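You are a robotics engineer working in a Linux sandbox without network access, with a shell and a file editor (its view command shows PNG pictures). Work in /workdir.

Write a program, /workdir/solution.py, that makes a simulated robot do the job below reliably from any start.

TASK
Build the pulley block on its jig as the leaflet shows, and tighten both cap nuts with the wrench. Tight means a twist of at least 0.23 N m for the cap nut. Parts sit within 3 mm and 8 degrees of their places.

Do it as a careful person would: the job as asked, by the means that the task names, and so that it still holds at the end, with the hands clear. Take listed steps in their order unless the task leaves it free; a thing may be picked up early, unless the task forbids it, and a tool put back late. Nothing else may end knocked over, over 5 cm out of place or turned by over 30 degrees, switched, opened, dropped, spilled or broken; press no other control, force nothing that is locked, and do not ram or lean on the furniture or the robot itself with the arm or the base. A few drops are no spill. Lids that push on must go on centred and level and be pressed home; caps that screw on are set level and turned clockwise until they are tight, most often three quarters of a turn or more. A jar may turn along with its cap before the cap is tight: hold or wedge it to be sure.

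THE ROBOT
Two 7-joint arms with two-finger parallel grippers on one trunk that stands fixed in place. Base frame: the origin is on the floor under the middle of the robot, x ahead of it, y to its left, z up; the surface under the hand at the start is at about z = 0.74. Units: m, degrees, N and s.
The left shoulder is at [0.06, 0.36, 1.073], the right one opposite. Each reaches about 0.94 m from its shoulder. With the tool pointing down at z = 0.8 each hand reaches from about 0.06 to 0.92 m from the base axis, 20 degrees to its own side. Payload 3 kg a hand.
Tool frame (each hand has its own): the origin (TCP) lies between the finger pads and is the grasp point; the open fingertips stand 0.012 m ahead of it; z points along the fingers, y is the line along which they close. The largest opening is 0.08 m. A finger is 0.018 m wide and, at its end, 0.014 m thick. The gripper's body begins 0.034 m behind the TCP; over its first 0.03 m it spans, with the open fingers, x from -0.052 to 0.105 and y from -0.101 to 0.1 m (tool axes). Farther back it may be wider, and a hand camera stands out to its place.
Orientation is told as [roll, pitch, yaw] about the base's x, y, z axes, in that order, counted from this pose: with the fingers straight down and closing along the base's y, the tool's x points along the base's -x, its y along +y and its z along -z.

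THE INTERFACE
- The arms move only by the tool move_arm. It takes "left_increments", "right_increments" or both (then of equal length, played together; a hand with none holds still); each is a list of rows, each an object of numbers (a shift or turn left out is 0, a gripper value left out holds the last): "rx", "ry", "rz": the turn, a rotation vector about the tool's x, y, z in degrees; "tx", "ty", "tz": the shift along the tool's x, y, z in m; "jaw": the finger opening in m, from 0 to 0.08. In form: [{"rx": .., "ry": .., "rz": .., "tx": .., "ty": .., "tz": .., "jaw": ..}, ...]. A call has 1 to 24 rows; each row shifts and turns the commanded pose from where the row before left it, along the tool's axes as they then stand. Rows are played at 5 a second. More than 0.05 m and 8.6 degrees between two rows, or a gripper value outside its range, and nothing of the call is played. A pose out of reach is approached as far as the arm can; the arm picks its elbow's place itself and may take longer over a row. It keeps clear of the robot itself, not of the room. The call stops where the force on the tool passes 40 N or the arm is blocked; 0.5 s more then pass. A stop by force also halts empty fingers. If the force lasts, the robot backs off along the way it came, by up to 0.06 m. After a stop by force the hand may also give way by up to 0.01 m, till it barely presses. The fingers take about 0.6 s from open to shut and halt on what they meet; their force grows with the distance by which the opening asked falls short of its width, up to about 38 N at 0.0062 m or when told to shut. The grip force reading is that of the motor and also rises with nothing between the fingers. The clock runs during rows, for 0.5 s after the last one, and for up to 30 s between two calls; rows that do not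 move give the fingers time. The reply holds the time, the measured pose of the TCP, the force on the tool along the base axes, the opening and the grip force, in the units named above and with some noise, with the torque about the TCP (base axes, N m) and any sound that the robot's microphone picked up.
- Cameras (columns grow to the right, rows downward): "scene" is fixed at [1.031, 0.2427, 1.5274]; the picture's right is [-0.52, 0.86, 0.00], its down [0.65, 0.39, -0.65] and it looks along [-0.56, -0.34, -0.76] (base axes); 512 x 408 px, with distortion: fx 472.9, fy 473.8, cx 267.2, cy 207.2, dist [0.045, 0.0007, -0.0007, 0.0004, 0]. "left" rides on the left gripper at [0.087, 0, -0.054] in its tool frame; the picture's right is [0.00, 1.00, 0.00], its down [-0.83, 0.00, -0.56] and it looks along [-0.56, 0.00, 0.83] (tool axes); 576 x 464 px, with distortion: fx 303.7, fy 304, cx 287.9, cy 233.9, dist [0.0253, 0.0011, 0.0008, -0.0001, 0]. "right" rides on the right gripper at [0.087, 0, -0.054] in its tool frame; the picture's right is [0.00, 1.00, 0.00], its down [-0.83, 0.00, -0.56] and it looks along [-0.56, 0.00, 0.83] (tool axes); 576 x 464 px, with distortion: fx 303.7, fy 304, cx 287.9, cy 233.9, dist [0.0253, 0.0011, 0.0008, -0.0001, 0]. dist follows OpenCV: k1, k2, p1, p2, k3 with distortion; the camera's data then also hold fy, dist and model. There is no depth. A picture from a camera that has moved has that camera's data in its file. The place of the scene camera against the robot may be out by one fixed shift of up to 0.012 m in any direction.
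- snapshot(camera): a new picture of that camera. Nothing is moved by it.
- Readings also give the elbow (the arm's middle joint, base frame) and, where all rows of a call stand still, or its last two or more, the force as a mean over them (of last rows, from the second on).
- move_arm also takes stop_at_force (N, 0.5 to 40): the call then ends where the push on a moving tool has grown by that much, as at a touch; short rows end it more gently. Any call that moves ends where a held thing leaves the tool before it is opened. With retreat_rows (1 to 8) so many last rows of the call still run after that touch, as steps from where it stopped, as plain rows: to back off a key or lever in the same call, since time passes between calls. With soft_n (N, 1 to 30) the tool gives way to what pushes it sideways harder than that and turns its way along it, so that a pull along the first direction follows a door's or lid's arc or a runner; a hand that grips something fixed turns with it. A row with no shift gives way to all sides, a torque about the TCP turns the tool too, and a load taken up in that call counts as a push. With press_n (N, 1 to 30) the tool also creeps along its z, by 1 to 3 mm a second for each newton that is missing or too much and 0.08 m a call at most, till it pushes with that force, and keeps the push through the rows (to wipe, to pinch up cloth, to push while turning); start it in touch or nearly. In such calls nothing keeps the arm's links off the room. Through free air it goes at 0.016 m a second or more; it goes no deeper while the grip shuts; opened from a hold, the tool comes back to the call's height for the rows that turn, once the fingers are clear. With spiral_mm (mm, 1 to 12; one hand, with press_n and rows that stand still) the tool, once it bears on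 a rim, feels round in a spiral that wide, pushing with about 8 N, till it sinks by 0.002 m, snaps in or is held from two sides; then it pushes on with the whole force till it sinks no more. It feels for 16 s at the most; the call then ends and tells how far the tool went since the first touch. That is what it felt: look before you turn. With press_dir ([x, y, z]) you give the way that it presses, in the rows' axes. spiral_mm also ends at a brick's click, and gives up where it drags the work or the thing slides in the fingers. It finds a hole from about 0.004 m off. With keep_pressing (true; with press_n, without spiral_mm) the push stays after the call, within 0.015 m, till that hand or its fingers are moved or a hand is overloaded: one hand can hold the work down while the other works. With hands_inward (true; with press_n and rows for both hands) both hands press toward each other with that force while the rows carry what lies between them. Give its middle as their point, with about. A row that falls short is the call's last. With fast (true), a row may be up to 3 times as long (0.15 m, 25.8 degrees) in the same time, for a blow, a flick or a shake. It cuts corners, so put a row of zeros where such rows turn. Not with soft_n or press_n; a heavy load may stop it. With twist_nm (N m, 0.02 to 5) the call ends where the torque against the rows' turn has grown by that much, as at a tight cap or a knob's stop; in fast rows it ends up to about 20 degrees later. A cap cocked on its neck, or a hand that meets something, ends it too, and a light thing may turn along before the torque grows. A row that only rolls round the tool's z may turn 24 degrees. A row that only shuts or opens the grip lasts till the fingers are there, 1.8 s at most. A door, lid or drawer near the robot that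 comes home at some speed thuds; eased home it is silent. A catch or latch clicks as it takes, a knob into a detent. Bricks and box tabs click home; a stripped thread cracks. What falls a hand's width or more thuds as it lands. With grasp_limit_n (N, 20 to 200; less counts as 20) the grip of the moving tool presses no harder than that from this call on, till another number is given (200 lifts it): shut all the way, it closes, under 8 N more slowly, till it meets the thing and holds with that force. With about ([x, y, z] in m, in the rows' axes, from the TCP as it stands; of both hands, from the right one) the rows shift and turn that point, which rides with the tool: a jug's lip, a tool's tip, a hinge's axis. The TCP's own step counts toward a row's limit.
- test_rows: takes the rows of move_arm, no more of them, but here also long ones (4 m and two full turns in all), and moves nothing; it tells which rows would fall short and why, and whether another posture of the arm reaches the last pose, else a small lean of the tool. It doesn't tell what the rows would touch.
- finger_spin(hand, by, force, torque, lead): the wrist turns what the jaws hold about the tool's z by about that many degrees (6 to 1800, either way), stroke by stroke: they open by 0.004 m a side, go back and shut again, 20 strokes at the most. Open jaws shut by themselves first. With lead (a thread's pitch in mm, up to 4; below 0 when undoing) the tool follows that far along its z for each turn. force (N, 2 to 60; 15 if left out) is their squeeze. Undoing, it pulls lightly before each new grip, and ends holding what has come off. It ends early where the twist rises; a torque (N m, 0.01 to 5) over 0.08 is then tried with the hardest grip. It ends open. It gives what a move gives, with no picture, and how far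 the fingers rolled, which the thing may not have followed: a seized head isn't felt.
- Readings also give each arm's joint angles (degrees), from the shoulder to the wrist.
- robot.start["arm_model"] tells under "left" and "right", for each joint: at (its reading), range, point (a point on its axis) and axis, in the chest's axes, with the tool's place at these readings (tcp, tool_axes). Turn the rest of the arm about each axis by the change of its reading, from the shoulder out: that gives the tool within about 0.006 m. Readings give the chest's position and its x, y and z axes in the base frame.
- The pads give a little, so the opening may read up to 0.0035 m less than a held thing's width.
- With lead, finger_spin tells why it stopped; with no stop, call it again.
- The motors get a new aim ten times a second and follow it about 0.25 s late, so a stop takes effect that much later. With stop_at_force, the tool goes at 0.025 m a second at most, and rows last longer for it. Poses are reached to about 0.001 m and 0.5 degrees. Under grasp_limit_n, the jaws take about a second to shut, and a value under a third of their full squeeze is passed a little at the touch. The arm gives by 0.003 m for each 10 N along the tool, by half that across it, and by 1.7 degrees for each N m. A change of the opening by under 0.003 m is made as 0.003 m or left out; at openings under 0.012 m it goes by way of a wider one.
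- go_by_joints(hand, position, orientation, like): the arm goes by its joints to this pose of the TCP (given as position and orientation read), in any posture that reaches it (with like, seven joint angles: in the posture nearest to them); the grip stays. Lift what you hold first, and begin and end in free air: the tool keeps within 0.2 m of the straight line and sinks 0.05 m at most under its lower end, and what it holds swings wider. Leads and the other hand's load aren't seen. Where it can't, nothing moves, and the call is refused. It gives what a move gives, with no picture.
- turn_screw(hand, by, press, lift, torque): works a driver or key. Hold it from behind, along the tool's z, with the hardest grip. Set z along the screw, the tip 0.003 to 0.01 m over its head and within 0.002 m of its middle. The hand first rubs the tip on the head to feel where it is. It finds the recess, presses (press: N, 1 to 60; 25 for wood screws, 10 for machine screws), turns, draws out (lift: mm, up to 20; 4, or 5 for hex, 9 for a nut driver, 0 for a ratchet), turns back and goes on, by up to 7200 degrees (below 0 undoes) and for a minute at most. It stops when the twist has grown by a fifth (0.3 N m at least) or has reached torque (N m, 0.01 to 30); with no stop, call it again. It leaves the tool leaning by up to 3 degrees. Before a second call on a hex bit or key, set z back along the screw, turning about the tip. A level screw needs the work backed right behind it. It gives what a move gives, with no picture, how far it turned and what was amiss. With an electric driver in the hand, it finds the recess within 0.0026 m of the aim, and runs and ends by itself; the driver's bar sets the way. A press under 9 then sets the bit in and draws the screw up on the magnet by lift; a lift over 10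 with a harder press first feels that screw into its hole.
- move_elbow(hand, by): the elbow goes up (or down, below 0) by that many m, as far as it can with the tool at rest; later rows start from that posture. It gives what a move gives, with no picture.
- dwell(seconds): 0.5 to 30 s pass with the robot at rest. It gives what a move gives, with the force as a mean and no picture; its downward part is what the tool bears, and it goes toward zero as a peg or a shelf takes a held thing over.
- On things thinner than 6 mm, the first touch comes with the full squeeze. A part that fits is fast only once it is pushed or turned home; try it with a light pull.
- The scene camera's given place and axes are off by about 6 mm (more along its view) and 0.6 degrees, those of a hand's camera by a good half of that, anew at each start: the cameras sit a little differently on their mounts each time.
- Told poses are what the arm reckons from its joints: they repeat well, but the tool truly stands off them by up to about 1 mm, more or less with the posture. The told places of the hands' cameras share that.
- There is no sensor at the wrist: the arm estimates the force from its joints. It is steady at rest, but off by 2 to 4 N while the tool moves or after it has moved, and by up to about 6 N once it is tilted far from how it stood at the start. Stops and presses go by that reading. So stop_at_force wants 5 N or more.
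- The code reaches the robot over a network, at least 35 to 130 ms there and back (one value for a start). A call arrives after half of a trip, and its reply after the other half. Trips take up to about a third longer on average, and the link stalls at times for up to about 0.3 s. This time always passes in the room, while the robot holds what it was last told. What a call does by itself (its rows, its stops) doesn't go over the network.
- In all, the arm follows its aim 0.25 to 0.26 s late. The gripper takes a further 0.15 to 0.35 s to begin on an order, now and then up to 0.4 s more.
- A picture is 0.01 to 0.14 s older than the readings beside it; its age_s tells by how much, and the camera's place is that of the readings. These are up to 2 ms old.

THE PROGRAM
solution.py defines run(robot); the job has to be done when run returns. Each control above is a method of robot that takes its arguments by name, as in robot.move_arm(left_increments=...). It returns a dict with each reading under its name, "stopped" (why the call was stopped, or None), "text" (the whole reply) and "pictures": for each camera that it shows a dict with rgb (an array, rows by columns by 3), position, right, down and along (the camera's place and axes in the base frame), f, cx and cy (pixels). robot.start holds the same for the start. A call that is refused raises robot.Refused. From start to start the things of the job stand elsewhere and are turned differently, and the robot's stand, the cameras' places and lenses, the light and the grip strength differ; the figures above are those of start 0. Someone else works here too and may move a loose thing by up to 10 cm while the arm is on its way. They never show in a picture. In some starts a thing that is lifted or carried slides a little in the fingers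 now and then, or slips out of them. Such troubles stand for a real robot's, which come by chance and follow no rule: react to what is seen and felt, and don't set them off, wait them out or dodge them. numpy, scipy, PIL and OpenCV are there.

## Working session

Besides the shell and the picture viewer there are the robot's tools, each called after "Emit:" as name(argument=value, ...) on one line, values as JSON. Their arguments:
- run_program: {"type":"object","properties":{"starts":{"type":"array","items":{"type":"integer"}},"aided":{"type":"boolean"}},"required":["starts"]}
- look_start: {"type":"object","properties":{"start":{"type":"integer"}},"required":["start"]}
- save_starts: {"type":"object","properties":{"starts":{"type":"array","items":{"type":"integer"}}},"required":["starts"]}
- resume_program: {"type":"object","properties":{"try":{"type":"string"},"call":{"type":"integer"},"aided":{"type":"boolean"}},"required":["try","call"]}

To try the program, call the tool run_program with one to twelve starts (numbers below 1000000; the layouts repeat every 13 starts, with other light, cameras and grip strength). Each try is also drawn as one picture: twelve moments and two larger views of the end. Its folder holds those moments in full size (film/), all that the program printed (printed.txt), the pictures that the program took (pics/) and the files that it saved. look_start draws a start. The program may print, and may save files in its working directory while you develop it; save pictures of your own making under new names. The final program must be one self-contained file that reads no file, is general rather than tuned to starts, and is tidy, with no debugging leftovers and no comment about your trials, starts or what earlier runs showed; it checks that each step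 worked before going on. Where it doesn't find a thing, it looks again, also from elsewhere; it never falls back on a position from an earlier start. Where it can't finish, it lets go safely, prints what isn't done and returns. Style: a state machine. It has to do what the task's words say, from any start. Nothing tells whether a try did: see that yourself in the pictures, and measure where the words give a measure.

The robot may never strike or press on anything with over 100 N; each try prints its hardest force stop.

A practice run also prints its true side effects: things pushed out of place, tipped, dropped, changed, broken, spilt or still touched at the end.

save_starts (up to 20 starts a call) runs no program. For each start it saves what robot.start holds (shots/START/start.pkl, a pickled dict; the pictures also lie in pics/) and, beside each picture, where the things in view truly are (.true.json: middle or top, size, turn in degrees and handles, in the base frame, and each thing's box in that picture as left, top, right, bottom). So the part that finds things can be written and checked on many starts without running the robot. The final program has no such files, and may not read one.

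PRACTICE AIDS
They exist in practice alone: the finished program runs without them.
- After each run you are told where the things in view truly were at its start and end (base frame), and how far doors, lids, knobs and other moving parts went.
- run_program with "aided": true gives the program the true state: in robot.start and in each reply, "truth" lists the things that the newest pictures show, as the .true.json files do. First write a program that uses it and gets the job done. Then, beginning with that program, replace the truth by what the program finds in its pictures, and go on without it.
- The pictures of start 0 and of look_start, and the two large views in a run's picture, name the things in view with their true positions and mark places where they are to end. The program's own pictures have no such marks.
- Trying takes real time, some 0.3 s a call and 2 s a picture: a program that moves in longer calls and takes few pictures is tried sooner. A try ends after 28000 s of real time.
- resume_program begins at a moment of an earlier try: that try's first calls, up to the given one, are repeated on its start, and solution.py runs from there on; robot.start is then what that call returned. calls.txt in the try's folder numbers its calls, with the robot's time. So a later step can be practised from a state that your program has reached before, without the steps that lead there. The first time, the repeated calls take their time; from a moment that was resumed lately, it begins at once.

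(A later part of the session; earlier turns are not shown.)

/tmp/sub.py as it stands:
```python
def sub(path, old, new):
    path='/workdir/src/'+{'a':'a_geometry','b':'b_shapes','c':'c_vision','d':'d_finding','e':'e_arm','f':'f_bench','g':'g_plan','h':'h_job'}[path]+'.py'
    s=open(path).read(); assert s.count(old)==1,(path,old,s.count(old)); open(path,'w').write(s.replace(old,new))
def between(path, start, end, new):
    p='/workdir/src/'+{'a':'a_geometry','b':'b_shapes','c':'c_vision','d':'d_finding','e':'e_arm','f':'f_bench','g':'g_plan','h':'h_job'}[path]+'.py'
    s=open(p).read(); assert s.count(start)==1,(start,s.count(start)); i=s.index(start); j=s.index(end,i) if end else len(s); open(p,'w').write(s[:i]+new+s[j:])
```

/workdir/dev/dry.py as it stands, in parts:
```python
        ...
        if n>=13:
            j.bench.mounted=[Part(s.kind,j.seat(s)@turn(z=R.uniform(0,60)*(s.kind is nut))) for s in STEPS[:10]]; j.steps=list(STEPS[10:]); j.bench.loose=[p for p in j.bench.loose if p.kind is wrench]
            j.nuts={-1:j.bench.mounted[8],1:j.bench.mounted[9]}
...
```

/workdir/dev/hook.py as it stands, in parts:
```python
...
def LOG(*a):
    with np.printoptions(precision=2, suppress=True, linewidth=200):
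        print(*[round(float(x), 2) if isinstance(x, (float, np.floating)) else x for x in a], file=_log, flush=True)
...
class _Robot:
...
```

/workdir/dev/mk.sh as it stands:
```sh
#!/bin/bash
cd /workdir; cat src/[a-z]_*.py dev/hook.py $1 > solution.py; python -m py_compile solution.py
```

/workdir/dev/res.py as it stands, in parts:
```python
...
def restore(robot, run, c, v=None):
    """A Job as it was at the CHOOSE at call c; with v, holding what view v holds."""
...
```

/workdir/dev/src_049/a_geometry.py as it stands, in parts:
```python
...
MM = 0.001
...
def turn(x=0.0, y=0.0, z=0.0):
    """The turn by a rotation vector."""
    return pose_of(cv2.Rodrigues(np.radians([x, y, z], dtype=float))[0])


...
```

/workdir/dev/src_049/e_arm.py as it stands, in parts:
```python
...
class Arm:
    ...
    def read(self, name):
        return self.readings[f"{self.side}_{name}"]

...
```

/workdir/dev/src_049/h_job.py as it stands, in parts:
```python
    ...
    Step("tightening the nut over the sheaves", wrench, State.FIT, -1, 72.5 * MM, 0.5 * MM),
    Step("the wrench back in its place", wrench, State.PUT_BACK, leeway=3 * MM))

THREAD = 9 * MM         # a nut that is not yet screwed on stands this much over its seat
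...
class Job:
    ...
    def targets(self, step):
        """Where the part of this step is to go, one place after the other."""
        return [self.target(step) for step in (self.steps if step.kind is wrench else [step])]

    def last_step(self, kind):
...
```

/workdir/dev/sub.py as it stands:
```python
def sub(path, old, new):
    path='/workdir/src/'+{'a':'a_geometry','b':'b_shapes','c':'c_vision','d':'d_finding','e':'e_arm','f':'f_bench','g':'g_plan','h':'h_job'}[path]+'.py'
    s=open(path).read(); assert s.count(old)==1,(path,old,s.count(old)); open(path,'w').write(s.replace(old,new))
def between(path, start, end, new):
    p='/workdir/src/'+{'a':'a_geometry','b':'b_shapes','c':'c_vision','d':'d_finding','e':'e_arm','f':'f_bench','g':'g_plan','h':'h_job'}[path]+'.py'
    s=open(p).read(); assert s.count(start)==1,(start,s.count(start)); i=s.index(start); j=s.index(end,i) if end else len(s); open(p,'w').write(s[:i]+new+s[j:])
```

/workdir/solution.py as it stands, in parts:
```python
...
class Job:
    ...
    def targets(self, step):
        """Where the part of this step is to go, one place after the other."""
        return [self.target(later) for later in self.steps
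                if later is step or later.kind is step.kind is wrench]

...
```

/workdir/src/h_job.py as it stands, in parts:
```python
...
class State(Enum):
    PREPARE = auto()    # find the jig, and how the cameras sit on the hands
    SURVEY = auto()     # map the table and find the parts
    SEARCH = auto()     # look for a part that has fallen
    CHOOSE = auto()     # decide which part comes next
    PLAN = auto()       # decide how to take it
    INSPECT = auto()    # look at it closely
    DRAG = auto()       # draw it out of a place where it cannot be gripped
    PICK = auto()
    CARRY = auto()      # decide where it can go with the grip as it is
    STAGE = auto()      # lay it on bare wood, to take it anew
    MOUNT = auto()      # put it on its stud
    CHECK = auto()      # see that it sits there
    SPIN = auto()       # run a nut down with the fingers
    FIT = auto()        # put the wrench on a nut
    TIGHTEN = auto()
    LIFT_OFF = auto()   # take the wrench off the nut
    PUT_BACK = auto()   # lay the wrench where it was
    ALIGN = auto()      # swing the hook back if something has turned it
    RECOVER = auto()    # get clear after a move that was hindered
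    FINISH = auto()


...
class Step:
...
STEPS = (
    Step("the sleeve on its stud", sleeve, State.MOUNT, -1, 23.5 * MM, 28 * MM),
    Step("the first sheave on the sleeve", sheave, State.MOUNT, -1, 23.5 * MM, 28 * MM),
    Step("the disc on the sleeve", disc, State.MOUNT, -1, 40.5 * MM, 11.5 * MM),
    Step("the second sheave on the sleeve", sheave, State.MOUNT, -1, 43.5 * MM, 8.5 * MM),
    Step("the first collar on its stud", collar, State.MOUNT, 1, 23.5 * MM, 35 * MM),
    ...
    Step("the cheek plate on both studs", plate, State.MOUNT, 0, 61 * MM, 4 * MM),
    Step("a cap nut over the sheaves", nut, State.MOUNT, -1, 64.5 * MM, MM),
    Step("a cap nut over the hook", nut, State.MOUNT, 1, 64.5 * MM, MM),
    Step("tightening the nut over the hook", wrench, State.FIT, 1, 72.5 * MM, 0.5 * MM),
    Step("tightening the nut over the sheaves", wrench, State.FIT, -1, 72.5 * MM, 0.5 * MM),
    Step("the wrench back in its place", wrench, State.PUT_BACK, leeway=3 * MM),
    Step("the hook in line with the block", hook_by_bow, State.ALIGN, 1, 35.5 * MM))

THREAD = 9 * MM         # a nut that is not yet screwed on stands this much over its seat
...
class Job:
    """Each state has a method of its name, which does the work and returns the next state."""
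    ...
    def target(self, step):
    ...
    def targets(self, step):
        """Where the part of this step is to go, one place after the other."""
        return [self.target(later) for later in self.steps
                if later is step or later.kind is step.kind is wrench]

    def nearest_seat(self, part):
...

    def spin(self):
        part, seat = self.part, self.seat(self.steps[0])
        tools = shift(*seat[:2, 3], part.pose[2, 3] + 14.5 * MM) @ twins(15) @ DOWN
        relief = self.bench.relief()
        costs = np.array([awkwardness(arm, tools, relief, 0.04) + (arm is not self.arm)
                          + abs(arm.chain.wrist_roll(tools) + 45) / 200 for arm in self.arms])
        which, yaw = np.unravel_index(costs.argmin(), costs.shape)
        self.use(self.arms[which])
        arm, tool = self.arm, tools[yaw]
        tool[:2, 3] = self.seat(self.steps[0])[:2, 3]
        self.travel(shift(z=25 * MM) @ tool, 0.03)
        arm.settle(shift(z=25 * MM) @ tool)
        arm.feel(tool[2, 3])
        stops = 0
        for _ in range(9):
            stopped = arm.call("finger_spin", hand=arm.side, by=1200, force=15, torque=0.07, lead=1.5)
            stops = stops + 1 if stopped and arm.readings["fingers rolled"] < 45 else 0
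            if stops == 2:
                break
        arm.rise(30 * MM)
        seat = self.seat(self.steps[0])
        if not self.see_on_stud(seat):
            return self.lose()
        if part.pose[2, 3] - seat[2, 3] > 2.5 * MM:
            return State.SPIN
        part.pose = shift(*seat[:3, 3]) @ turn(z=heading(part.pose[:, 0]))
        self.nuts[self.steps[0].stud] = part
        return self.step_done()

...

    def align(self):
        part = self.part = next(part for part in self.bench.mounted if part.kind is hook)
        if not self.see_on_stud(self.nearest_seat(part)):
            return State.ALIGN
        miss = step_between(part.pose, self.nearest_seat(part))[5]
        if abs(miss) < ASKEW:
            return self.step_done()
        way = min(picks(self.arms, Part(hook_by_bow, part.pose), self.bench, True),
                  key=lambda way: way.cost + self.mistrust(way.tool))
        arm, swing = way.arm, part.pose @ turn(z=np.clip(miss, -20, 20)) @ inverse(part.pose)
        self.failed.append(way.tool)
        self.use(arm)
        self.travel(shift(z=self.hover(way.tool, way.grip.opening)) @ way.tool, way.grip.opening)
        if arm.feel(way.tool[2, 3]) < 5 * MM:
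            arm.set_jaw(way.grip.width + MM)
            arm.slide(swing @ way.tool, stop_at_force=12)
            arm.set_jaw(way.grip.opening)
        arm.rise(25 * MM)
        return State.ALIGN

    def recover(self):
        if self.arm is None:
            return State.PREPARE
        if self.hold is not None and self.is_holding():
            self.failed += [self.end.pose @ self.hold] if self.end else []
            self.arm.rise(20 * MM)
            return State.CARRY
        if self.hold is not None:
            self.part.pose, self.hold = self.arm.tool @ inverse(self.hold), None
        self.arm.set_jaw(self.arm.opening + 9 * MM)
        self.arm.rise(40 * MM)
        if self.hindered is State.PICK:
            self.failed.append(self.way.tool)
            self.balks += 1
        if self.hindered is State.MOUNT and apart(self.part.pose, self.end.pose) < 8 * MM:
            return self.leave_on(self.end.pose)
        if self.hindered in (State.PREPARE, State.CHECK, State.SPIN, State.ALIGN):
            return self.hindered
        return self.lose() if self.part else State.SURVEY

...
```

```bash
cd /workdir; head -40 runs/050_start44/log.txt | cut -c1-200; grep -c ALIGN runs/050_start44/log.txt; grep stud runs/050_start44/log.txt | tail -8
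```

```text
=== aim 0
ALIGN  call 0 t0 v0
   stud v1 [-0.36  0.09 -0.21  0.26 -0.11  7.4 ] sh 0.69 true[-2, 0, 0] y-171.0 t0
   feel short 0.38 (545.2 -136.4 47.3 y7.4 t179.9) [0.3 0.5 0.5]
      ! 12 move_arm ['stop_at_force'] stopped in row 4 (left hand): touch
ALIGN hook call 14 t2654 v2
   stud v3 [-0.39 -0.43  0.26 -0.46  0.19  7.81] sh 0.72 true[-1, 0, 0] y-171.0 t0
   feel short 0.2 (543.6 -135.9 48.2 y-172.2 t179.9) [ 0.1 -0.5  0.4]
      ! 23 move_arm ['stop_at_force'] stopped in row 4 (left hand): touch
ALIGN hook call 25 t2683 v4
   stud v5 [-0.28 -0.46  0.76 -0.74  0.36  7.67] sh 0.68 true[-1, 0, -1] y-172.0 t0
   feel short 0.03 (541.8 -137.0 47.0 y8.1 t157.6) [0.  0.1 0.9]
      ! 33 move_arm ['stop_at_force'] stopped in row 4 (left hand): touch
ALIGN hook call 35 t2706 v6
   stud v7 [-0.23 -0.41  0.33 -0.59  0.12  7.38] sh 0.72 true[-1, 0, 0] y-172.0 t0
   feel short 0.4 (542.1 -136.1 47.2 y-172.8 t157.4) [-0.2  0.2  1.4]
      ! 46 move_arm ['stop_at_force'] stopped in row 4 (left hand): touch
ALIGN hook call 48 t2738 v8
   stud v9 [-0.07 -0.32  0.41 -0.45  0.11  7.35] sh 0.71 true[-1, 0, 0] y-172.0 t0
   feel short 0.19 (539.7 -137.1 46.0 y7.3 t135.0) [-1.3  1.1  0.6]
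      ! 56 move_arm ['stop_at_force'] stopped in row 4 (left hand): touch
ALIGN hook call 58 t2762 v10
   stud v11 [-0.35 -0.44  0.51 -0.85 -0.02  7.15] sh 0.7 true[-1, 0, -1] y-172.0 t0
   feel short 0.39 (543.3 -135.8 47.9 y7.6 t179.7) [-0.6 -1.4  0.9]
      ! 67 move_arm ['stop_at_force'] stopped in row 4 (left hand): touch
ALIGN hook call 69 t2787 v12
   stud v13 [-0.15 -0.33  0.42 -0.46  0.27  6.97] sh 0.71 true[-1, 1, 0] y-172.0 t0
   feel short 0.1 (543.7 -135.7 48.1 y-172.8 t179.8) [-2.2  0.3  0.3]
      ! 78 move_arm ['stop_at_force'] stopped in row 4 (left hand): touch
ALIGN hook call 80 t2816 v14
   stud v15 [-0.14 -0.39  0.87 -0.9   0.13  6.67] sh 0.66 true[-1, 1, -1] y-172.0 t0
   feel short -0.33 (542.3 -135.7 47.0 y7.0 t157.7) [-0.3 -0.4 -0.7]
      ! 88 move_arm ['stop_at_force'] stopped in row 4 (left hand): touch
ALIGN hook call 90 t2840 v16
   stud v17 [-0.21 -0.15 -0.29 -0.18 -0.16  6.72] sh 0.73 true[-1, 1, 0] y-172.0 t0
   feel short 1.2 (541.2 -135.8 47.7 y-173.4 t157.4) [-0.4  0.6  0.3]
      ! 99 move_arm ['stop_at_force'] stopped in row 4 (left hand): touch
ALIGN hook call 101 t2869 v18
   stud v19 [-0.03 -0.25  0.22 -0.56  0.02  6.6 ] sh 0.74 true[-1, 1, 0] y-173.0 t0
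   feel short -0.82 (539.4 -135.4 44.9 y6.7 t135.0) [-0.5  0.5  0.2]
14
   stud v13 [-0.15 -0.33  0.42 -0.46  0.27  6.97] sh 0.71 true[-1, 1, 0] y-172.0 t0
   stud v15 [-0.14 -0.39  0.87 -0.9   0.13  6.67] sh 0.66 true[-1, 1, -1] y-172.0 t0
   stud v17 [-0.21 -0.15 -0.29 -0.18 -0.16  6.72] sh 0.73 true[-1, 1, 0] y-172.0 t0
   stud v19 [-0.03 -0.25  0.22 -0.56  0.02  6.6 ] sh 0.74 true[-1, 1, 0] y-173.0 t0
   stud v21 [-0.32 -0.53  0.96 -0.67  0.56  6.62] sh 0.67 true[-1, 0, -1] y-173.0 t0
   stud v23 [-0.34 -0.44  0.46 -0.61  0.2   6.48] sh 0.7 true[-1, 0, 0] y-173.0 t0
   stud v25 [-0.23 -0.58  0.67 -0.81  0.23  6.24] sh 0.68 true[-1, 0, -1] y-173.0 t0
   stud v27 [-0.2  -0.47  0.66 -0.62  0.34  6.26] sh 0.69 true[-1, 0, 0] y-173.0 t0
```

```bash
cd /workdir && grep -n "^SPIN\|INSPECT wrench\|^FIT" runs/049_start44/log.txt; cat > /tmp/e.py <<'E'
exec(open('/workdir/dev/sub.py').read())
sub('h','''leeway=3 * MM),
    Step("the hook in line with the block", hook_by_bow, State.ALIGN, 1, 35.5 * MM))
''','''leeway=3 * MM))
''')
sub('h','''    Step("tightening the nut over the hook"''','''    Step("the hook in line with the block", hook_by_bow, State.ALIGN, 1, 35.5 * MM),
    Step("tightening the nut over the hook"''')
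sub('h','''    ALIGN = auto()      # swing the hook back if something has turned it
''','')
sub('h','''    FIT = auto() ''','''    ALIGN = auto()      # swing the hook back if something has turned it, before the nut clamps it
    FIT = auto() ''')
sub('h','''        return [self.target(later) for later in self.steps
                if later is step or later.kind is step.kind is wrench]
''','''        return [self.target(step) for step in (self.steps if step.kind is wrench else [step])]
''')
E
python3 /tmp/e.py; cat > dev/x5.py <<'E'
def run(robot):
    j = restore(robot, '049_start44', 722)
    real = j.nearest_seat
    for off in (0, 35, 0, -25, 0):
        LOG('=== aim', off); j.tries.clear(); j.tries[State.ALIGN] = 9
        j.nearest_seat = lambda part: real(part) @ turn(z=off)
        j.steps = list(STEPS[10:11]); j.state = State.CHOOSE; j.run()
E
bash dev/mk.sh "dev/res.py dev/x5.py"
```

```text
225:SPIN cap nut call 544 t1273 v158
271:SPIN cap nut call 670 t1760 v192
279:INSPECT wrench call 685 t1975 v194
292:INSPECT wrench call 722 t2062 v207
299:FIT wrench call 738 t2116 v212
305:INSPECT wrench call 757 t2151 v220
312:FIT wrench call 774 t2200 v225
332:FIT wrench call 807 t2260 v233
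338:INSPECT wrench call 818 t2286 v237
350:INSPECT wrench call 844 t2363 v243
357:FIT wrench call 858 t2398 v248
383:INSPECT wrench call 901 t2479 v260
389:INSPECT wrench call 910 t2527 v264
400:INSPECT wrench call 933 t2589 v270
```

```bash
cd /workdir && sed -i "s/'049_start44', 722/'049_start44', 685/" dev/x5.py && ls runs/049_start44/c0685.pkl && bash dev/mk.sh "dev/res.py dev/x5.py"
```

```text
runs/049_start44/c0685.pkl
```

Emit:
resume_program(try="049_start44", call=685, aided=true)

```text
start 44: the program ran to its end; ended at 2706 s after 282 calls; force stops 0; side effects: none; picture: runs/051_start44/film.png
truly, at the start (base frame, m): long axle sleeve middle [0.416, -0.078, 0.758], turned 81.0 degrees; nylon sheave middle [0.768, -0.139, 0.748], turned -72.0 degrees; short collar middle [0.835, -0.1, 0.746], turned 176.0 degrees; nylon sheave middle [0.75, 0.05, 0.748], turned -40.0 degrees; short collar middle [0.542, -0.169, 0.746], turned -31.0 degrees; divider disc middle [0.554, -0.023, 0.741], turned -162.0 degrees; cheek plate middle [0.331, 0.073, 0.748], turned -179.0 degrees; lifting hook middle [0.328, -0.08, 0.747], turned -93.0 degrees; cap nut middle [0.67, -0.009, 0.748], turned 112.0 degrees; cap nut middle [0.618, 0.027, 0.748], turned 14.0 degrees; leaflet middle [0.501, -0.372, 0.873], turned -175.0 degrees; ignition lead boot middle [0.565, -0.563, 0.747], turned 180.0 degrees; ignition lead boot middle [0.625, -0.563, 0.747], turned 180.0 degrees; wrench middle [0.385, -0.19, 0.755], turned -180.0 degrees
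truly, at the end (base frame, m): nylon sheave middle [0.676, -0.13, 0.772], turned 107.0 degrees; nylon sheave middle [0.677, -0.131, 0.792], turned 113.0 degrees; short collar middle [0.604, -0.13, 0.77], turned 4.0 degrees; divider disc middle [0.676, -0.13, 0.782], turned 57.0 degrees; cheek plate middle [0.64, -0.13, 0.803], turned 0.0 degrees; lifting hook middle [0.566, -0.125, 0.782], turned 176.0 degrees; cap nut middle [0.676, -0.13, 0.815], turned 159.0 degrees; cap nut middle [0.604, -0.13, 0.815], turned 33.0 degrees; leaflet middle [0.501, -0.372, 0.873], turned -175.0 degrees
The pulley block is built and both nuts are tight.
Not done: the hook in line with the block
Not done: the hook in line with the block
Not done: the hook in line with the block
Not done: the hook in line with the block
```

```bash
cd /workdir; grep -v "^ALIGN\|feel" runs/051_start44/log.txt | cut -c1-200
```

```text
=== aim 0
   stud v1 [-0.3  -0.34  0.64 -0.62  0.34  8.05] sh 0.68 true[-1, 1, 0] y-171.0 t0
   stud v3 [-0.1  -0.38  0.27 -0.34  0.01  5.01] sh 0.74 true[-1, 0, 0] y-174.0 t0
   stud v5 [-0.21 -0.53  0.45 -0.51  0.27  4.5 ] sh 0.7 true[-2, 0, 0] y-175.0 t0
   stud v7 [-0.03 -0.38  0.73 -0.45  0.48  4.04] sh 0.69 true[-2, 1, 0] y-175.0 t0
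   stud v9 [-0.11 -0.3   0.85 -0.7   0.37  3.57] sh 0.66 true[-2, 1, -1] y-175.0 t0
FINISH hook call 47 t2096 v10
=== aim 35
   stud v11 [ -0.21  -0.32   1.41  -0.04   1.18 -31.27] sh 0.72 true[-2, 1, -1] y-175.0 t0
      ! 59 move_arm ['stop_at_force'] stopped in row 3 (left hand): touch
   stud v13 [ -0.39  -0.12   1.07  -0.11   0.47 -30.67] sh 0.7 true[-2, 0, -1] y-175.0 t0
      ! 70 move_arm ['stop_at_force'] stopped in row 4 (left hand): touch
   stud v15 [ -0.23  -0.08   0.6   -0.09   0.46 -29.53] sh 0.66 true[-1, 1, 0] y-173.0 t0
      ! 80 move_arm ['stop_at_force'] stopped in row 4 (left hand): touch
   stud v17 [ -0.02  -0.06  -0.06   0.22   0.06 -27.7 ] sh 0.68 true[-1, 0, 0] y-172.0 t0
      ! 91 move_arm ['stop_at_force'] stopped in row 4 (left hand): touch
   stud v19 [ -0.09  -0.08  -0.31   0.24  -0.16 -26.23] sh 0.68 true[-1, 0, 0] y-170.0 t0
      ! 101 move_arm ['stop_at_force'] stopped in row 4 (left hand): touch
FINISH hook call 103 t2243 v20
=== aim 0
   stud v21 [-0.2  -0.44  0.35 -0.7  -0.14 10.83] sh 0.72 true[-1, 0, 0] y-168.0 t0
      ! 116 move_arm ['stop_at_force'] stopped in row 6 (left hand): touch
   stud v23 [-0.22 -0.56  0.49 -0.73  0.1   5.33] sh 0.68 true[-1, 1, 0] y-174.0 t0
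      ! 127 move_arm ['stop_at_force'] stopped in row 3 (left hand): touch
   stud v25 [-0.15 -0.53  0.3  -0.21  0.41  4.89] sh 0.72 true[-1, 0, 0] y-174.0 t0
   stud v27 [-0.16 -0.46  0.31 -0.4   0.06  4.41] sh 0.72 true[-1, 1, 0] y-175.0 t0
   stud v29 [-0.09 -0.42  0.07 -0.24  0.21  4.13] sh 0.74 true[-1, 1, 0] y-175.0 t0
FINISH hook call 161 t2395 v30
=== aim -25
   stud v31 [ 0.13 -0.3   0.14 -0.33 -0.09 28.88] sh 0.7 true[-1, 1, 0] y-175.0 t0
      ! 174 move_arm ['stop_at_force'] stopped in row 4 (left hand): touch
   stud v33 [-0.02 -0.56  0.12 -0.58 -0.39 26.95] sh 0.67 true[-1, 0, 0] y-177.0 t0
      ! 185 move_arm ['stop_at_force'] stopped in row 4 (left hand): touch
   stud v35 [-0.11 -0.37 -0.81 -0.07 -0.41 24.09] sh 0.65 true[-1, 1, 1] y180.0 t0
      ! 196 move_arm ['stop_at_force'] stopped in row 4 (left hand): touch
   stud v37 [-0.1  -0.38 -0.29 -0.3  -0.48 21.95] sh 0.66 true[-1, 0, 0] y178.0 t0
      ! 206 move_arm ['stop_at_force'] stopped in row 4 (left hand): touch
   stud v39 [ 0.02 -0.38 -0.33 -0.3  -0.17 19.59] sh 0.65 true[-1, 1, 0] y176.0 t0
      ! 217 move_arm ['stop_at_force'] stopped in row 6 (left hand): touch
FINISH hook call 219 t2543 v40
=== aim 0
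   stud v41 [ -0.26  -0.22   0.09   0.16  -0.02 -11.06] sh 0.71 true[-1, 1, 0] y170.0 t0
      ! 232 move_arm ['stop_at_force'] stopped in row 5 (left hand): touch
   stud v43 [-0.26 -0.32  0.25 -0.22  0.3  -8.2 ] sh 0.72 true[-2, 1, 0] y173.0 t0
      ! 243 move_arm ['stop_at_force'] stopped in row 4 (left hand): touch
   stud v45 [-0.21 -0.45  0.37 -0.51  0.15 -6.96] sh 0.69 true[-2, 1, 0] y174.0 t0
   stud v47 [-0.14 -0.44  0.34 -0.66 -0.15 -6.  ] sh 0.69 true[-1, 0, 0] y175.0 t0
   stud v49 [-0.28 -0.4   1.05 -0.7   0.46 -5.35] sh 0.63 true[-1, 1, -1] y176.0 t0
FINISH hook call 279 t2697 v50
```

```bash
cd /workdir && cat > /tmp/e.py <<'E'
exec(open('/workdir/dev/sub.py').read())
L='''    Step("the hook in line with the block", hook_by_bow, State.ALIGN, 1, 35.5 * MM),
'''
sub('h',L,'')
sub('h','''    Step("a cap nut over the sheaves"''',L+'''    Step("a cap nut over the sheaves"''')
A='''    ALIGN = auto()      # swing the hook back if something has turned it, before the nut clamps it
'''
sub('h',A,'')
sub('h','''    SPIN = auto() ''',A+'''    SPIN = auto() ''')
s=open('/workdir/src/h_job.py').read()
i=s.index('    def align(self):'); k=s.index('    def recover(self):'); body=s[i:k]
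s=s[:i]+s[k:]; s=s.replace('    def spin(self):',body+'    def spin(self):'); open('/workdir/src/h_job.py','w').write(s)
E
python3 /tmp/e.py; sed -i 's/for s in STEPS\[:10\]\]; j.steps=list(STEPS\[10:\])/for s in STEPS[:11] if s.state is State.MOUNT]; j.steps=list(STEPS[11:])/' dev/dry.py; cat > dev/x6.py <<'E'
class Job6(Job):
    offs = None
    def nearest_seat(self, part):
        return Job.nearest_seat(self, part) @ turn(z=self.offs[0] if self.steps[0].state is State.ALIGN else 0)
    def step_done(self):
        if self.steps[0].state is State.ALIGN and len(self.offs) > 1:
            self.offs.pop(0); LOG('=== aim', self.offs[0]); self.tries.clear(); self.failed.clear(); return State.ALIGN
        return Job.step_done(self)
def run(robot):
    j = Job6(_Robot(robot)); j.offs = [32, 0, -12, 0]; j.run()
E
bash dev/mk.sh "dev/x6.py"; python3 dev/dry.py 11 16
```

```text
11 eeve r0 c0.7 | eave r0 c1.6 | disc r0 c0.6 | eave r0 c0.0 | llar r0 c2.3 | hook r0 c1.5 | llar r8 c2.1 | late r0 c0.4 | align 1.0 1.0 1.0  nut r45 c6.7 |  nut r45 c5.9 | ench r8 c4.2x72 fit c0.6 y-149 s48 fit c0.4 y-163 s48 back t5 +0 OK 29s
16 ench l0 c3.3x72 fit c0.1 y-134 s48 fit c0.1 y15 s48 back t6 +0 OK 1s
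```

Emit:
run_program(starts=[51,47], aided=true)

```text
start 51: the program ran to its end; ended at 1710 s after 574 calls; force stops 0; side effects: none; picture: runs/052_start51/film.png
truly, at the start (base frame, m): long axle sleeve middle [0.709, -0.033, 0.758], turned -6.0 degrees; nylon sheave middle [0.742, 0.046, 0.748], turned -168.0 degrees; short collar middle [0.835, 0.005, 0.746], turned 101.0 degrees; nylon sheave middle [0.527, 0.129, 0.748], turned 179.0 degrees; short collar middle [0.672, 0.123, 0.746], turned 87.0 degrees; divider disc middle [0.414, 0.185, 0.751], turned -179.0 degrees; cheek plate middle [0.289, 0.221, 0.749], turned 177.0 degrees; lifting hook middle [0.321, 0.072, 0.747], turned 110.0 degrees; cap nut middle [0.737, 0.182, 0.748], turned 69.0 degrees; cap nut middle [0.533, 0.221, 0.748], turned -102.0 degrees; leaflet middle [0.487, -0.208, 0.873], turned 179.0 degrees; wrench middle [0.335, -0.04, 0.755], turned -180.0 degrees
truly, at the end (base frame, m): nylon sheave middle [0.627, 0.02, 0.792], turned 12.0 degrees; nylon sheave middle [0.626, 0.019, 0.772], turned -1.0 degrees; divider disc middle [0.626, 0.02, 0.782], turned -178.0 degrees; cheek plate middle [0.59, 0.02, 0.803], turned 179.0 degrees; lifting hook middle [0.516, 0.022, 0.782], turned -180.0 degrees; cap nut middle [0.626, 0.02, 0.815], turned 51.0 degrees; cap nut middle [0.554, 0.02, 0.815], turned 56.0 degrees
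The pulley block is built and both nuts are tight.

start 47: the program ran to its end; ended at 2347 s after 771 calls; force stops 0; side effects: none; picture: runs/052_start47/film.png
truly, at the start (base frame, m): long axle sleeve middle [0.695, -0.076, 0.758], turned -53.0 degrees; nylon sheave middle [0.871, -0.13, 0.748], turned -174.0 degrees; short collar middle [0.559, -0.054, 0.746], turned 104.0 degrees; nylon sheave middle [0.708, -0.004, 0.748], turned -96.0 degrees; short collar middle [0.797, -0.033, 0.746], turned -149.0 degrees; divider disc middle [0.399, -0.078, 0.741], turned -178.0 degrees; cheek plate middle [0.34, 0.035, 0.752], turned 180.0 degrees; lifting hook middle [0.486, -0.086, 0.747], turned 91.0 degrees; cap nut middle [0.622, -0.064, 0.748], turned 51.0 degrees; cap nut middle [0.781, 0.034, 0.748], turned -81.0 degrees; leaflet middle [0.512, -0.333, 0.873], turned 178.0 degrees; wrench middle [0.385, -0.19, 0.755], turned -180.0 degrees
truly, at the end (base frame, m): nylon sheave middle [0.676, -0.13, 0.792], turned 156.0 degrees; short collar middle [0.604, -0.13, 0.77], turned -80.0 degrees; nylon sheave middle [0.676, -0.13, 0.772], turned 84.0 degrees; divider disc middle [0.676, -0.131, 0.782], turned -133.0 degrees; cheek plate middle [0.64, -0.13, 0.803], turned -1.0 degrees; lifting hook middle [0.566, -0.128, 0.782], turned -179.0 degrees; cap nut middle [0.676, -0.13, 0.815], turned 60.0 degrees; cap nut middle [0.604, -0.13, 0.815], turned 82.0 degrees; leaflet middle [0.512, -0.333, 0.873], turned 178.0 degrees
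tightening the nut over the hook: the wrench has left the fingers
The pulley block is built and both nuts are tight.
```

```bash
cd /workdir; for r in 052_start51 052_start47; do echo == $r; sed -n '/INSPECT cheek/,/INSPECT cap nut/p' runs/$r/log.txt | grep -v "^ALIGN\|feel" | cut -c1-170; grep -n "EXC" runs/$r/log.txt | cut -c1-200; done
```

```text
== 052_start51
INSPECT cheek plate call 272 t636 v80
   seen v82 [('(288.7 219.9 7.1 y-2.6 t13.4)', 'true[0, 1, 0] y177.0 t13')]
   plan ('left', '(291.2 220.3 16.4 y177.2 t150.0)', np.float64(7.2), np.True_) 
PICK cheek plate call 279 t654 v83
   refine v83 [ 0.1   0.02 -0.18] [ 0.27  0.09 -0.07] sh 0.93 true[0, 1, 0] y177.0 t13
   hand v84 [-0.12  0.13 -0.01] mid [-0.06  0.07  0.15] sh 0.89 w 56.5 true[0, 0, 0] y177.0 t14
MOUNT cheek plate call 290 t676 v85
   hand v85 [0.08 0.21 0.04] mid [-0.08 -0.04  0.11] sh 0.87 w 56.5 true[0, 0, 2] y180.0 t0
   hand v86 [0.29 0.11 0.13] mid [ 0.04  0.05 -0.24] sh 0.86 w 56.5 true[0, 0, 1] y-180.0 t0
CHECK cheek plate call 298 t692 v87
   stud v88 [-0.5  -0.18  0.43  0.03  1.37 -0.06] sh 0.81 true[1, 1, 1] y-180.0 t1
   stud v90 [ -0.54   0.36  -0.87   1.34   2.8  -31.78] sh 0.7 true[-1, 1, 1] y-179.0 t4
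   stud v92 [ -0.66   0.4   -1.69  -1.21   1.79 -12.04] sh 0.7 true[-1, 1, 2] y-158.0 t4
   stud v94 [-0.98 -0.18 -1.61 -0.83  2.03  1.13] sh 0.72 true[-2, 0, 1] y-146.0 t4
=== aim 0
   stud v96 [-1.03 -0.5  -0.71 -1.78  2.66 32.73] sh 0.73 true[-2, 0, 1] y-146.0 t4
   stud v98 [-0.9  -0.05 -0.57  0.03  2.37 13.27] sh 0.72 true[-2, 0, 1] y-165.0 t4
   stud v100 [-0.8   0.17 -1.3   0.42  2.53  0.96] sh 0.68 true[-2, 0, 1] y-178.0 t4
=== aim -12
   stud v102 [-0.8  -0.03 -0.69 -0.2   3.05 13.07] sh 0.69 true[-2, 0, 1] y-178.0 t4
   stud v104 [-0.55  0.11 -1.7   1.11  2.    0.57] sh 0.67 true[-2, 1, 2] y170.0 t4
=== aim 0
   stud v106 [ -0.32   0.23  -2.58   1.19   1.45 -11.37] sh 0.66 true[-1, 1, 3] y170.0 t4
   stud v108 [-0.7  -0.18 -0.77  0.08  2.87 -0.46] sh 0.69 true[-2, 0, 1] y-179.0 t4
INSPECT cap nut call 382 t920 v109
== 052_start47
INSPECT cheek plate call 440 t1185 v132
   seen v134 [('(339.8 34.6 9.9 y-0.0 t0.2)', 'true[0, 0, 0] y180.0 t0')]
   plan ('right', '(339.8 34.6 16.9 y-0.0 t180.0)', np.float64(0.7), np.True_) 
PICK cheek plate call 446 t1200 v135
   refine v135 [-0.49  0.06 -0.28] [0.01 0.08 0.03] sh 0.92 true[1, 0, 0] y180.0 t0
   hand v136 [ 0.04 -0.08 -0.07] mid [-0.37 -0.09  0.1 ] sh 0.87 w 57.6 true[0, 1, 1] y180.0 t0
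MOUNT cheek plate call 454 t1216 v137
   hand v137 [-0.02 -0.02 -0.02] mid [-0.05  0.01  0.07] sh 0.8 w 57.6 true[0, 0, 0] y0.0 t0
   hand v138 [-0.03 -0.02  0.03] mid [-0.01 -0.01  0.03] sh 0.78 w 57.6 true[0, 0, 0] y0.0 t0
CHECK cheek plate call 464 t1236 v139
   stud v140 [ 0.3   0.28  0.78  0.09 -1.25  0.29] sh 0.77 true[0, 1, 0] y0.0 t1
   stud v142 [ -0.55   0.99   0.11   1.51   2.64 -32.4 ] sh 0.65 true[-2, 0, 1] y-179.0 t4
   stud v144 [ -0.75  -0.    -0.23  -1.6    2.93 -11.8 ] sh 0.61 true[-3, 0, 1] y-159.0 t4
   stud v146 [-0.73 -0.49 -0.79 -1.23  2.65  0.17] sh 0.63 true[-2, 0, 1] y-147.0 t4
=== aim 0
   stud v148 [-0.65  0.01 -0.63 -2.16  2.38 31.31] sh 0.68 true[-2, 0, 1] y-147.0 t4
   stud v150 [-0.77  0.37 -0.61 -0.28  2.98 11.43] sh 0.65 true[-2, 0, 1] y-167.0 t4
   stud v152 [-0.85  0.57 -0.86  0.31  2.86  0.09] sh 0.63 true[-2, 1, 1] y-179.0 t4
=== aim -12
   stud v154 [-0.82  0.28 -0.58 -0.43  2.52 12.05] sh 0.64 true[-2, 1, 0] y-179.0 t4
   stud v156 [-0.65  0.45 -0.91  0.39  2.57  0.67] sh 0.62 true[-2, 1, 2] y170.0 t4
=== aim 0
   stud v158 [ -0.64   0.65  -1.18   1.09   2.3  -11.03] sh 0.63 true[-2, 1, 2] y170.0 t4
   stud v160 [-0.67  0.3  -0.62 -0.81  2.53 -0.12] sh 0.63 true[-2, 1, 1] y-179.0 t4
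INSPECT cap nut call 553 t1470 v161
247:   EXC Hindered('the wrench has left the fingers') 
```

```bash
cd /workdir && cat src/[a-z]_*.py > solution.py && python3 -m py_compile solution.py && awk 'length>108{print FILENAME": "FNR": "length}' solution.py; (python3 -m pyflakes solution.py 2>&1 | head); grep -n -i "open(\|pickle\|truth\|debug\|trial\|earlier run\|print(" solution.py; sed -n 1,60p solution.py; python3 - <<'E'
import ast,re
s=open('/workdir/solution.py').read(); t=ast.parse(s)
names=set()
for n in ast.walk(t):
    if isinstance(n,(ast.FunctionDef,ast.ClassDef)): names.add(n.name)
for n in t.body:
    if isinstance(n,ast.Assign):
        for x in ast.walk(n.targets[0]):
            if isinstance(x,ast.Name): names.add(x.id)
    if isinstance(n,(ast.Import,ast.ImportFrom)):
        for a in n.names: names.add(a.asname or a.name)
print('used once:',[n for n in names if len(re.findall(r'\b%s\b'%n,s))<2])
E
```

```text
python3.13: No module named pyflakes
695:        def misses(trial):
699:                in zip(arrange(trial), found)])
820:        stencils = footprint(shape, rest)
850:def footprint(shape, rest):
1961:                print(f"{self.steps[0].text}: {trouble}")
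2487:                print(f"While leaving off: {trouble}")
2489:            print(f"Not done: {step.text}")
2491:            print("The pulley block is built and both nuts are tight.")
"""Builds the pulley block on its jig and tightens both cap nuts with the wrench.

The hand cameras are calibrated against the jig, and the table is surveyed with them. Each part is
found by fitting its shape to the edges in the pictures, measured again in the fingers, lowered
onto its stud and seen to sit there before the next one is taken. The state machine that does
this is the class Job, at the end of the file.
"""

import copy
import itertools
from collections import Counter
from dataclasses import dataclass, replace
from enum import Enum, auto
from functools import cached_property

import cv2
import numpy as np
from scipy import ndimage
from scipy.spatial.transform import Rotation

MM = 0.001
EYE = np.eye(4)
UP = np.array([0.0, 0.0, 1.0])
DOWN = np.diag([-1.0, 1.0, -1.0, 1.0])     # the tool's axes with the fingers straight down
CHANCE = np.random.default_rng(0)


# ---------------------------------------------------------------------------
# Poses (4 x 4 matrices; metres and degrees)
# ---------------------------------------------------------------------------

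def pose_of(axes=np.eye(3), origin=(0, 0, 0)):
    pose = np.eye(4)
    pose[:3, :3], pose[:3, 3] = axes, origin
    return pose


def shift(x=0.0, y=0.0, z=0.0):
    return pose_of(origin=(x, y, z))


def turn(x=0.0, y=0.0, z=0.0):
    """The turn by a rotation vector."""
    return pose_of(cv2.Rodrigues(np.radians([x, y, z], dtype=float))[0])


def inverse(pose):
    return pose_of(pose[:3, :3].T, -pose[:3, :3].T @ pose[:3, 3])


def apply(pose, points):
    """The points moved by a pose, or by each of a stack of poses."""
    if pose.ndim == 2:
        return np.asarray(points) @ pose[:3, :3].T + pose[:3, 3]
    return points @ pose[:, :3, :3].transpose(0, 2, 1) + pose[:, None, :3, 3]


def steps_as_poses(steps):
    """A stack of poses from rows of a shift and a rotation vector."""
    poses = np.tile(EYE, (len(steps), 1, 1))
used once: ['lift_off', 'spin', 'recover', 'inspect', 'prepare', 'put_back', 'tighten', 'stage', 'drag', 'pick', 'choose', 'carry', 'check', 'align']
```

```bash
cd /workdir && sed -n 1,213p src/d_finding.py
```

```text
# ---------------------------------------------------------------------------
# Finding things on the table
# ---------------------------------------------------------------------------

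AREA = np.array([[0.1, -0.7], [1.25, 0.6]])     # the corners of the region that is mapped
MOSAIC_CELL = 2 * MM
SMALL = 25 * MM         # a small part extends less than this from its middle


def round_kernel(across):
    return cv2.getStructuringElement(cv2.MORPH_ELLIPSE, (across, across))


def value_at(grid, points, cell=MOSAIC_CELL):
    """What a map holds under these points."""
    cells = ((points[..., :2] - AREA[0].astype(np.float32)) / cell + 0.5).astype(np.int32)
    return grid[np.clip(cells[..., 1], 0, grid.shape[0] - 1),
                np.clip(cells[..., 0], 0, grid.shape[1] - 1)]


def depth_in(mask):
    """A map of how far a mask extends around each of its cells."""
    return cv2.distanceTransform(np.uint8(mask), cv2.DIST_L2, 5) * MOSAIC_CELL


def in_frame(frame, grid):
    """The x and y of a level grid's cells in another frame."""
    x, y = np.moveaxis((grid - frame[:2, 3]) @ frame[:2, :2], -1, 0)
    return x, y


class Mosaic:
    """Several views laid over each other, as a map of the table."""

    GRID = np.float32(np.dstack(np.meshgrid(*(np.arange(*ends, MOSAIC_CELL) for ends in AREA.T))))

    def __init__(self, views, screens=()):
        self.views, self.screens, self.layouts = views, [], {}
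        self.clear = [np.float32(~view.silhouette(view.fingers())) for view in views]
        self.cover(screens)

    def cover(self, bodies):
        """Leaves out what these bodies hide."""
        self.screens += bodies
        for view, clear in zip(self.views, self.clear):
            clear[view.silhouette(bodies)] = 0

    def layout(self, level):
        """For each view, where it shows the cells at this level, and how much it counts."""
        if level not in self.layouts:
            points = np.dstack([self.GRID, np.full_like(self.GRID[..., 0], TABLE + level)])
            self.layouts[level] = []
            for view in self.views:
                seen = apply(inverse(view.camera).astype(np.float32), points)
                pixels = view.pixels(seen).astype(np.float32)
                self.layouts[level].append((pixels, view.inside(pixels) / np.sum(seen ** 2, -1) ** 2))
        return self.layouts[level]

    def map(self, colour, level, unseen=0.0):
        total, weights = 1e-3 * unseen, 1e-3
        for view, clear, (pixels, weight) in zip(self.views, self.clear, self.layout(level)):
            weight = weight * sample(clear, pixels)
            total, weights = total + weight * sample(view.colours[colour], pixels), weights + weight
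        return total / weights

    def bare(self, places, level):
        """For places at a level: whether any view sees past them to the wood."""
        points = np.concatenate([places, np.full_like(places[..., :1], TABLE + level)], -1)
        past = False
        for view, clear in zip(self.views, self.clear):
            pixels = view.project(points)
            wood = cv2.erode(view.colours["wood"] * clear, np.ones((3, 3)))
            past = past | (view.inside(pixels) & (sample(wood, pixels) > 0.7))
        return past

    def matches(self, shape, rest, colour, level, yaws, allowed=1.0, least=0.3, most=6, alone=False):
        """The likeliest poses (and their scores) of a shape of one colour that rests so.

        The shape has to stand out from what is around it; if it is alone, that is wood.
        """
        inner = self.map(colour, level)
        maps = inner, 1 - self.map("wood", level, unseen=1.0) if alone else inner
        stencils = footprint(shape, rest)
        half = len(stencils[0]) // 2
        best, best_yaw = np.zeros((2, *inner.shape))
        for yaw in yaws:
            turning = cv2.getRotationMatrix2D((half, half), -float(yaw), 1)
            inside, around = (cv2.filter2D(layer, -1, cv2.warpAffine(stencil, turning, stencil.shape))
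                              for layer, stencil in zip(maps, stencils))
            score = (inside - around) * allowed
            best_yaw[score > best] = yaw
            best = np.maximum(best, score)
        found = []
        while len(found) < most and best.max() > least:
            cell = np.unravel_index(best.argmax(), best.shape)
            pose = shift(*self.GRID[cell], TABLE) @ turn(z=best_yaw[cell]) @ rest
            found.append((pose, float(best[cell])))
            cv2.circle(best, (int(cell[1]), int(cell[0])), max(int(half * 0.8), 7), 0, -1)
        return found

    def views_of(self, shape, pose, count=3):
        """The nearest views that show most of a shape."""
        points = apply(pose, shape.hull[::len(shape.hull) // 40 + 1])
        merits = []
        for view, clear in zip(self.views, self.clear):
            pixels = view.project(points)
            shown = np.mean(view.inside(pixels) * sample(clear, pixels))
            merits.append(shown ** 3 / np.linalg.norm(view.camera[:3, 3] - points.mean(0)))
        order = np.argsort(merits)[::-1][:count]
        return [self.views[k] for k in order if merits[k] >= 0.4 * merits[order[0]]]


def footprint(shape, rest):
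    """Two stencils: what a resting shape covers, and a band around that."""
    points = apply(rest, shape.hull)
    half = int(np.linalg.norm(points[:, :2], axis=1).max() / MOSAIC_CELL) + 6
    x, y = np.meshgrid(*[np.arange(-half, half + 1) * MOSAIC_CELL] * 2)
    gaps = np.min([shape.distance(apply(inverse(rest), np.dstack([x, y, np.full_like(x, z)])))
                   for z in np.linspace(points[:, 2].min(), points[:, 2].max(), 9)[1:-1]], axis=0)
    return [np.float32(mask / mask.sum()) for mask in (gaps < 0, (gaps > 3 * MM) & (gaps < 9 * MM))]


def level_search(reach, angle):
    return [reach, reach, 0, 0, 0, angle]


def about_middle(shape, pose, yaw):
    """The pose turned about the vertical through the shape's middle."""
    middle = apply(pose, np.mean(shape.bounds, axis=0))
    return shift(*middle) @ turn(z=yaw) @ shift(*-middle) @ pose


def labels_in_front(views, jig):
    """The jig's pose, or the one half a turn from it: whichever puts the labels where they show."""
    spots = np.array([[side * x, y, 8.5] for side in (-1, 1) for x in range(16, 57, 4)
                      for y in (-41, -38, -35)]) * MM

    def whiteness(pose):
        return sum(sample(view.colours["pale"] * view.smooth[..., 2] ** 2,
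                          view.project(apply(pose, spots))).mean() for view in views)

    return max((jig, jig @ turn(z=180)), key=whiteness)


def find_jig(views):
    """The jig's pose, roughly: a yellow plate with a base, labels and studs. Or None."""
    found = []
    for view in views:
        for seed, _ in Mosaic([view]).matches(PLATE, EYE, "yellow", 24 * MM, range(0, 180, 8),
                                              least=0.2, most=3):
            pose, share = locate([view], JIG, seed, level_search(9 * MM, 8), level_search(3 * MM, 3))
            found.append((labels_in_front([view], pose), share))
    pose, share = max(found, key=lambda entry: entry[1], default=(None, 0))
    return pose if share > 0.58 else None


def find_leaflet(mosaic, jig):
    """The pose of the leaflet, a pale sheet whose foot runs behind the jig. Or None."""
    x, y = in_frame(jig, mosaic.GRID)
    behind = (np.hypot(x, y) < 0.27) & (y > 0.03)
    yaws = heading(jig[:, 0]) + np.arange(-40, 41, 2)
    for seed, _ in mosaic.matches(LEAFLET_FOOT, EYE, "grey", 6 * MM, yaws, behind, 0.15, most=1):
        return locate(mosaic.views, LEAFLET, seed, [0, 8 * MM, 0, 0, 0, 1.5], level_search(4 * MM, 1),
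                      seed[:3, :3], mosaic.screens)[0]
    return None


def calibrate(views, jig):
    """Finds how the camera sits on the hand, and the jig, from views of the jig and the fingers.

    Returns the mount, the jig's pose and the share of the edges that were found.
    """
    marks = [finger_marks(view.opening) for view in views]
    shifts = steps_as_poses(grid_of([7 * MM, 7 * MM, 15 * MM, 0, 0, 0], [0.8 * MM] * 2 + [MM] * 4))
    scores = 0
    for view, mark in zip(views, marks):
        view.camera = view.tool @ CAMERA_MOUNT
        scores = scores + scan(view, mark, view.camera @ shifts @ inverse(CAMERA_MOUNT))
    mount = CAMERA_MOUNT @ inverse(shifts[np.argmax(scores)])
    for view in views:
        view.camera = view.tool @ mount
    jig = locate(views[:2], JIG, jig, level_search(40 * MM, 4), level_search(3 * MM, 3))[0]
    jig = labels_in_front(views, jig)

    def arrange(values):
        cameras = [view.tool @ nudged(mount, values[:6]) for view in views]
        return ([(view, camera, JIG, nudged(jig, values[6:12]), view.fingers())
                 for view, camera in zip(views, cameras)]
                + [(view, camera, mark, view.tool @ shift(*values[12:]), ())
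                   for view, camera, mark in zip(views, cameras, marks)])

    values, share = fit(arrange, [2 * MM] * 3 + [0.5] * 3 + level_search(2 * MM, 2) + [0.5 * MM] * 3)
    return nudged(mount, values[:6]), nudged(jig, values[6:12]), share


def find_table(mosaic, jig):
    """A mask of the table top: it ends where the wood ends, in front of the jig and to its sides."""
    x, y = in_frame(jig, mosaic.GRID)
    wood = mosaic.map("wood", 0.0, unseen=-1.0)

    def up_to_edge(along, band):
        counted = band & (wood > -0.01) & (along > 0)
        bins = np.rint(along[counted] / (4 * MM)).astype(int)
        shares = np.r_[np.bincount(bins, wood[counted]) / (np.bincount(bins) + 1e-6), np.zeros(45)]
        ahead = np.lib.stride_tricks.sliding_window_view(shares[30:], 14).max(1)
        return along < (28 + np.argmax(ahead < 0.55)) * 4 * MM

    front = up_to_edge(-y, abs(x) < 0.3)
    return front & up_to_edge(x, front & (y < 0.05)) & up_to_edge(-x, front & (y < 0.05))
```

```bash
cd /workdir && rm -rf dev/src_053 && cp -r src dev/src_053 && cp solution.py dev/solution_053.py && md5sum solution.py
```

```text
3e7c6f85beb43b74b33d65ea0061752f  solution.py
```

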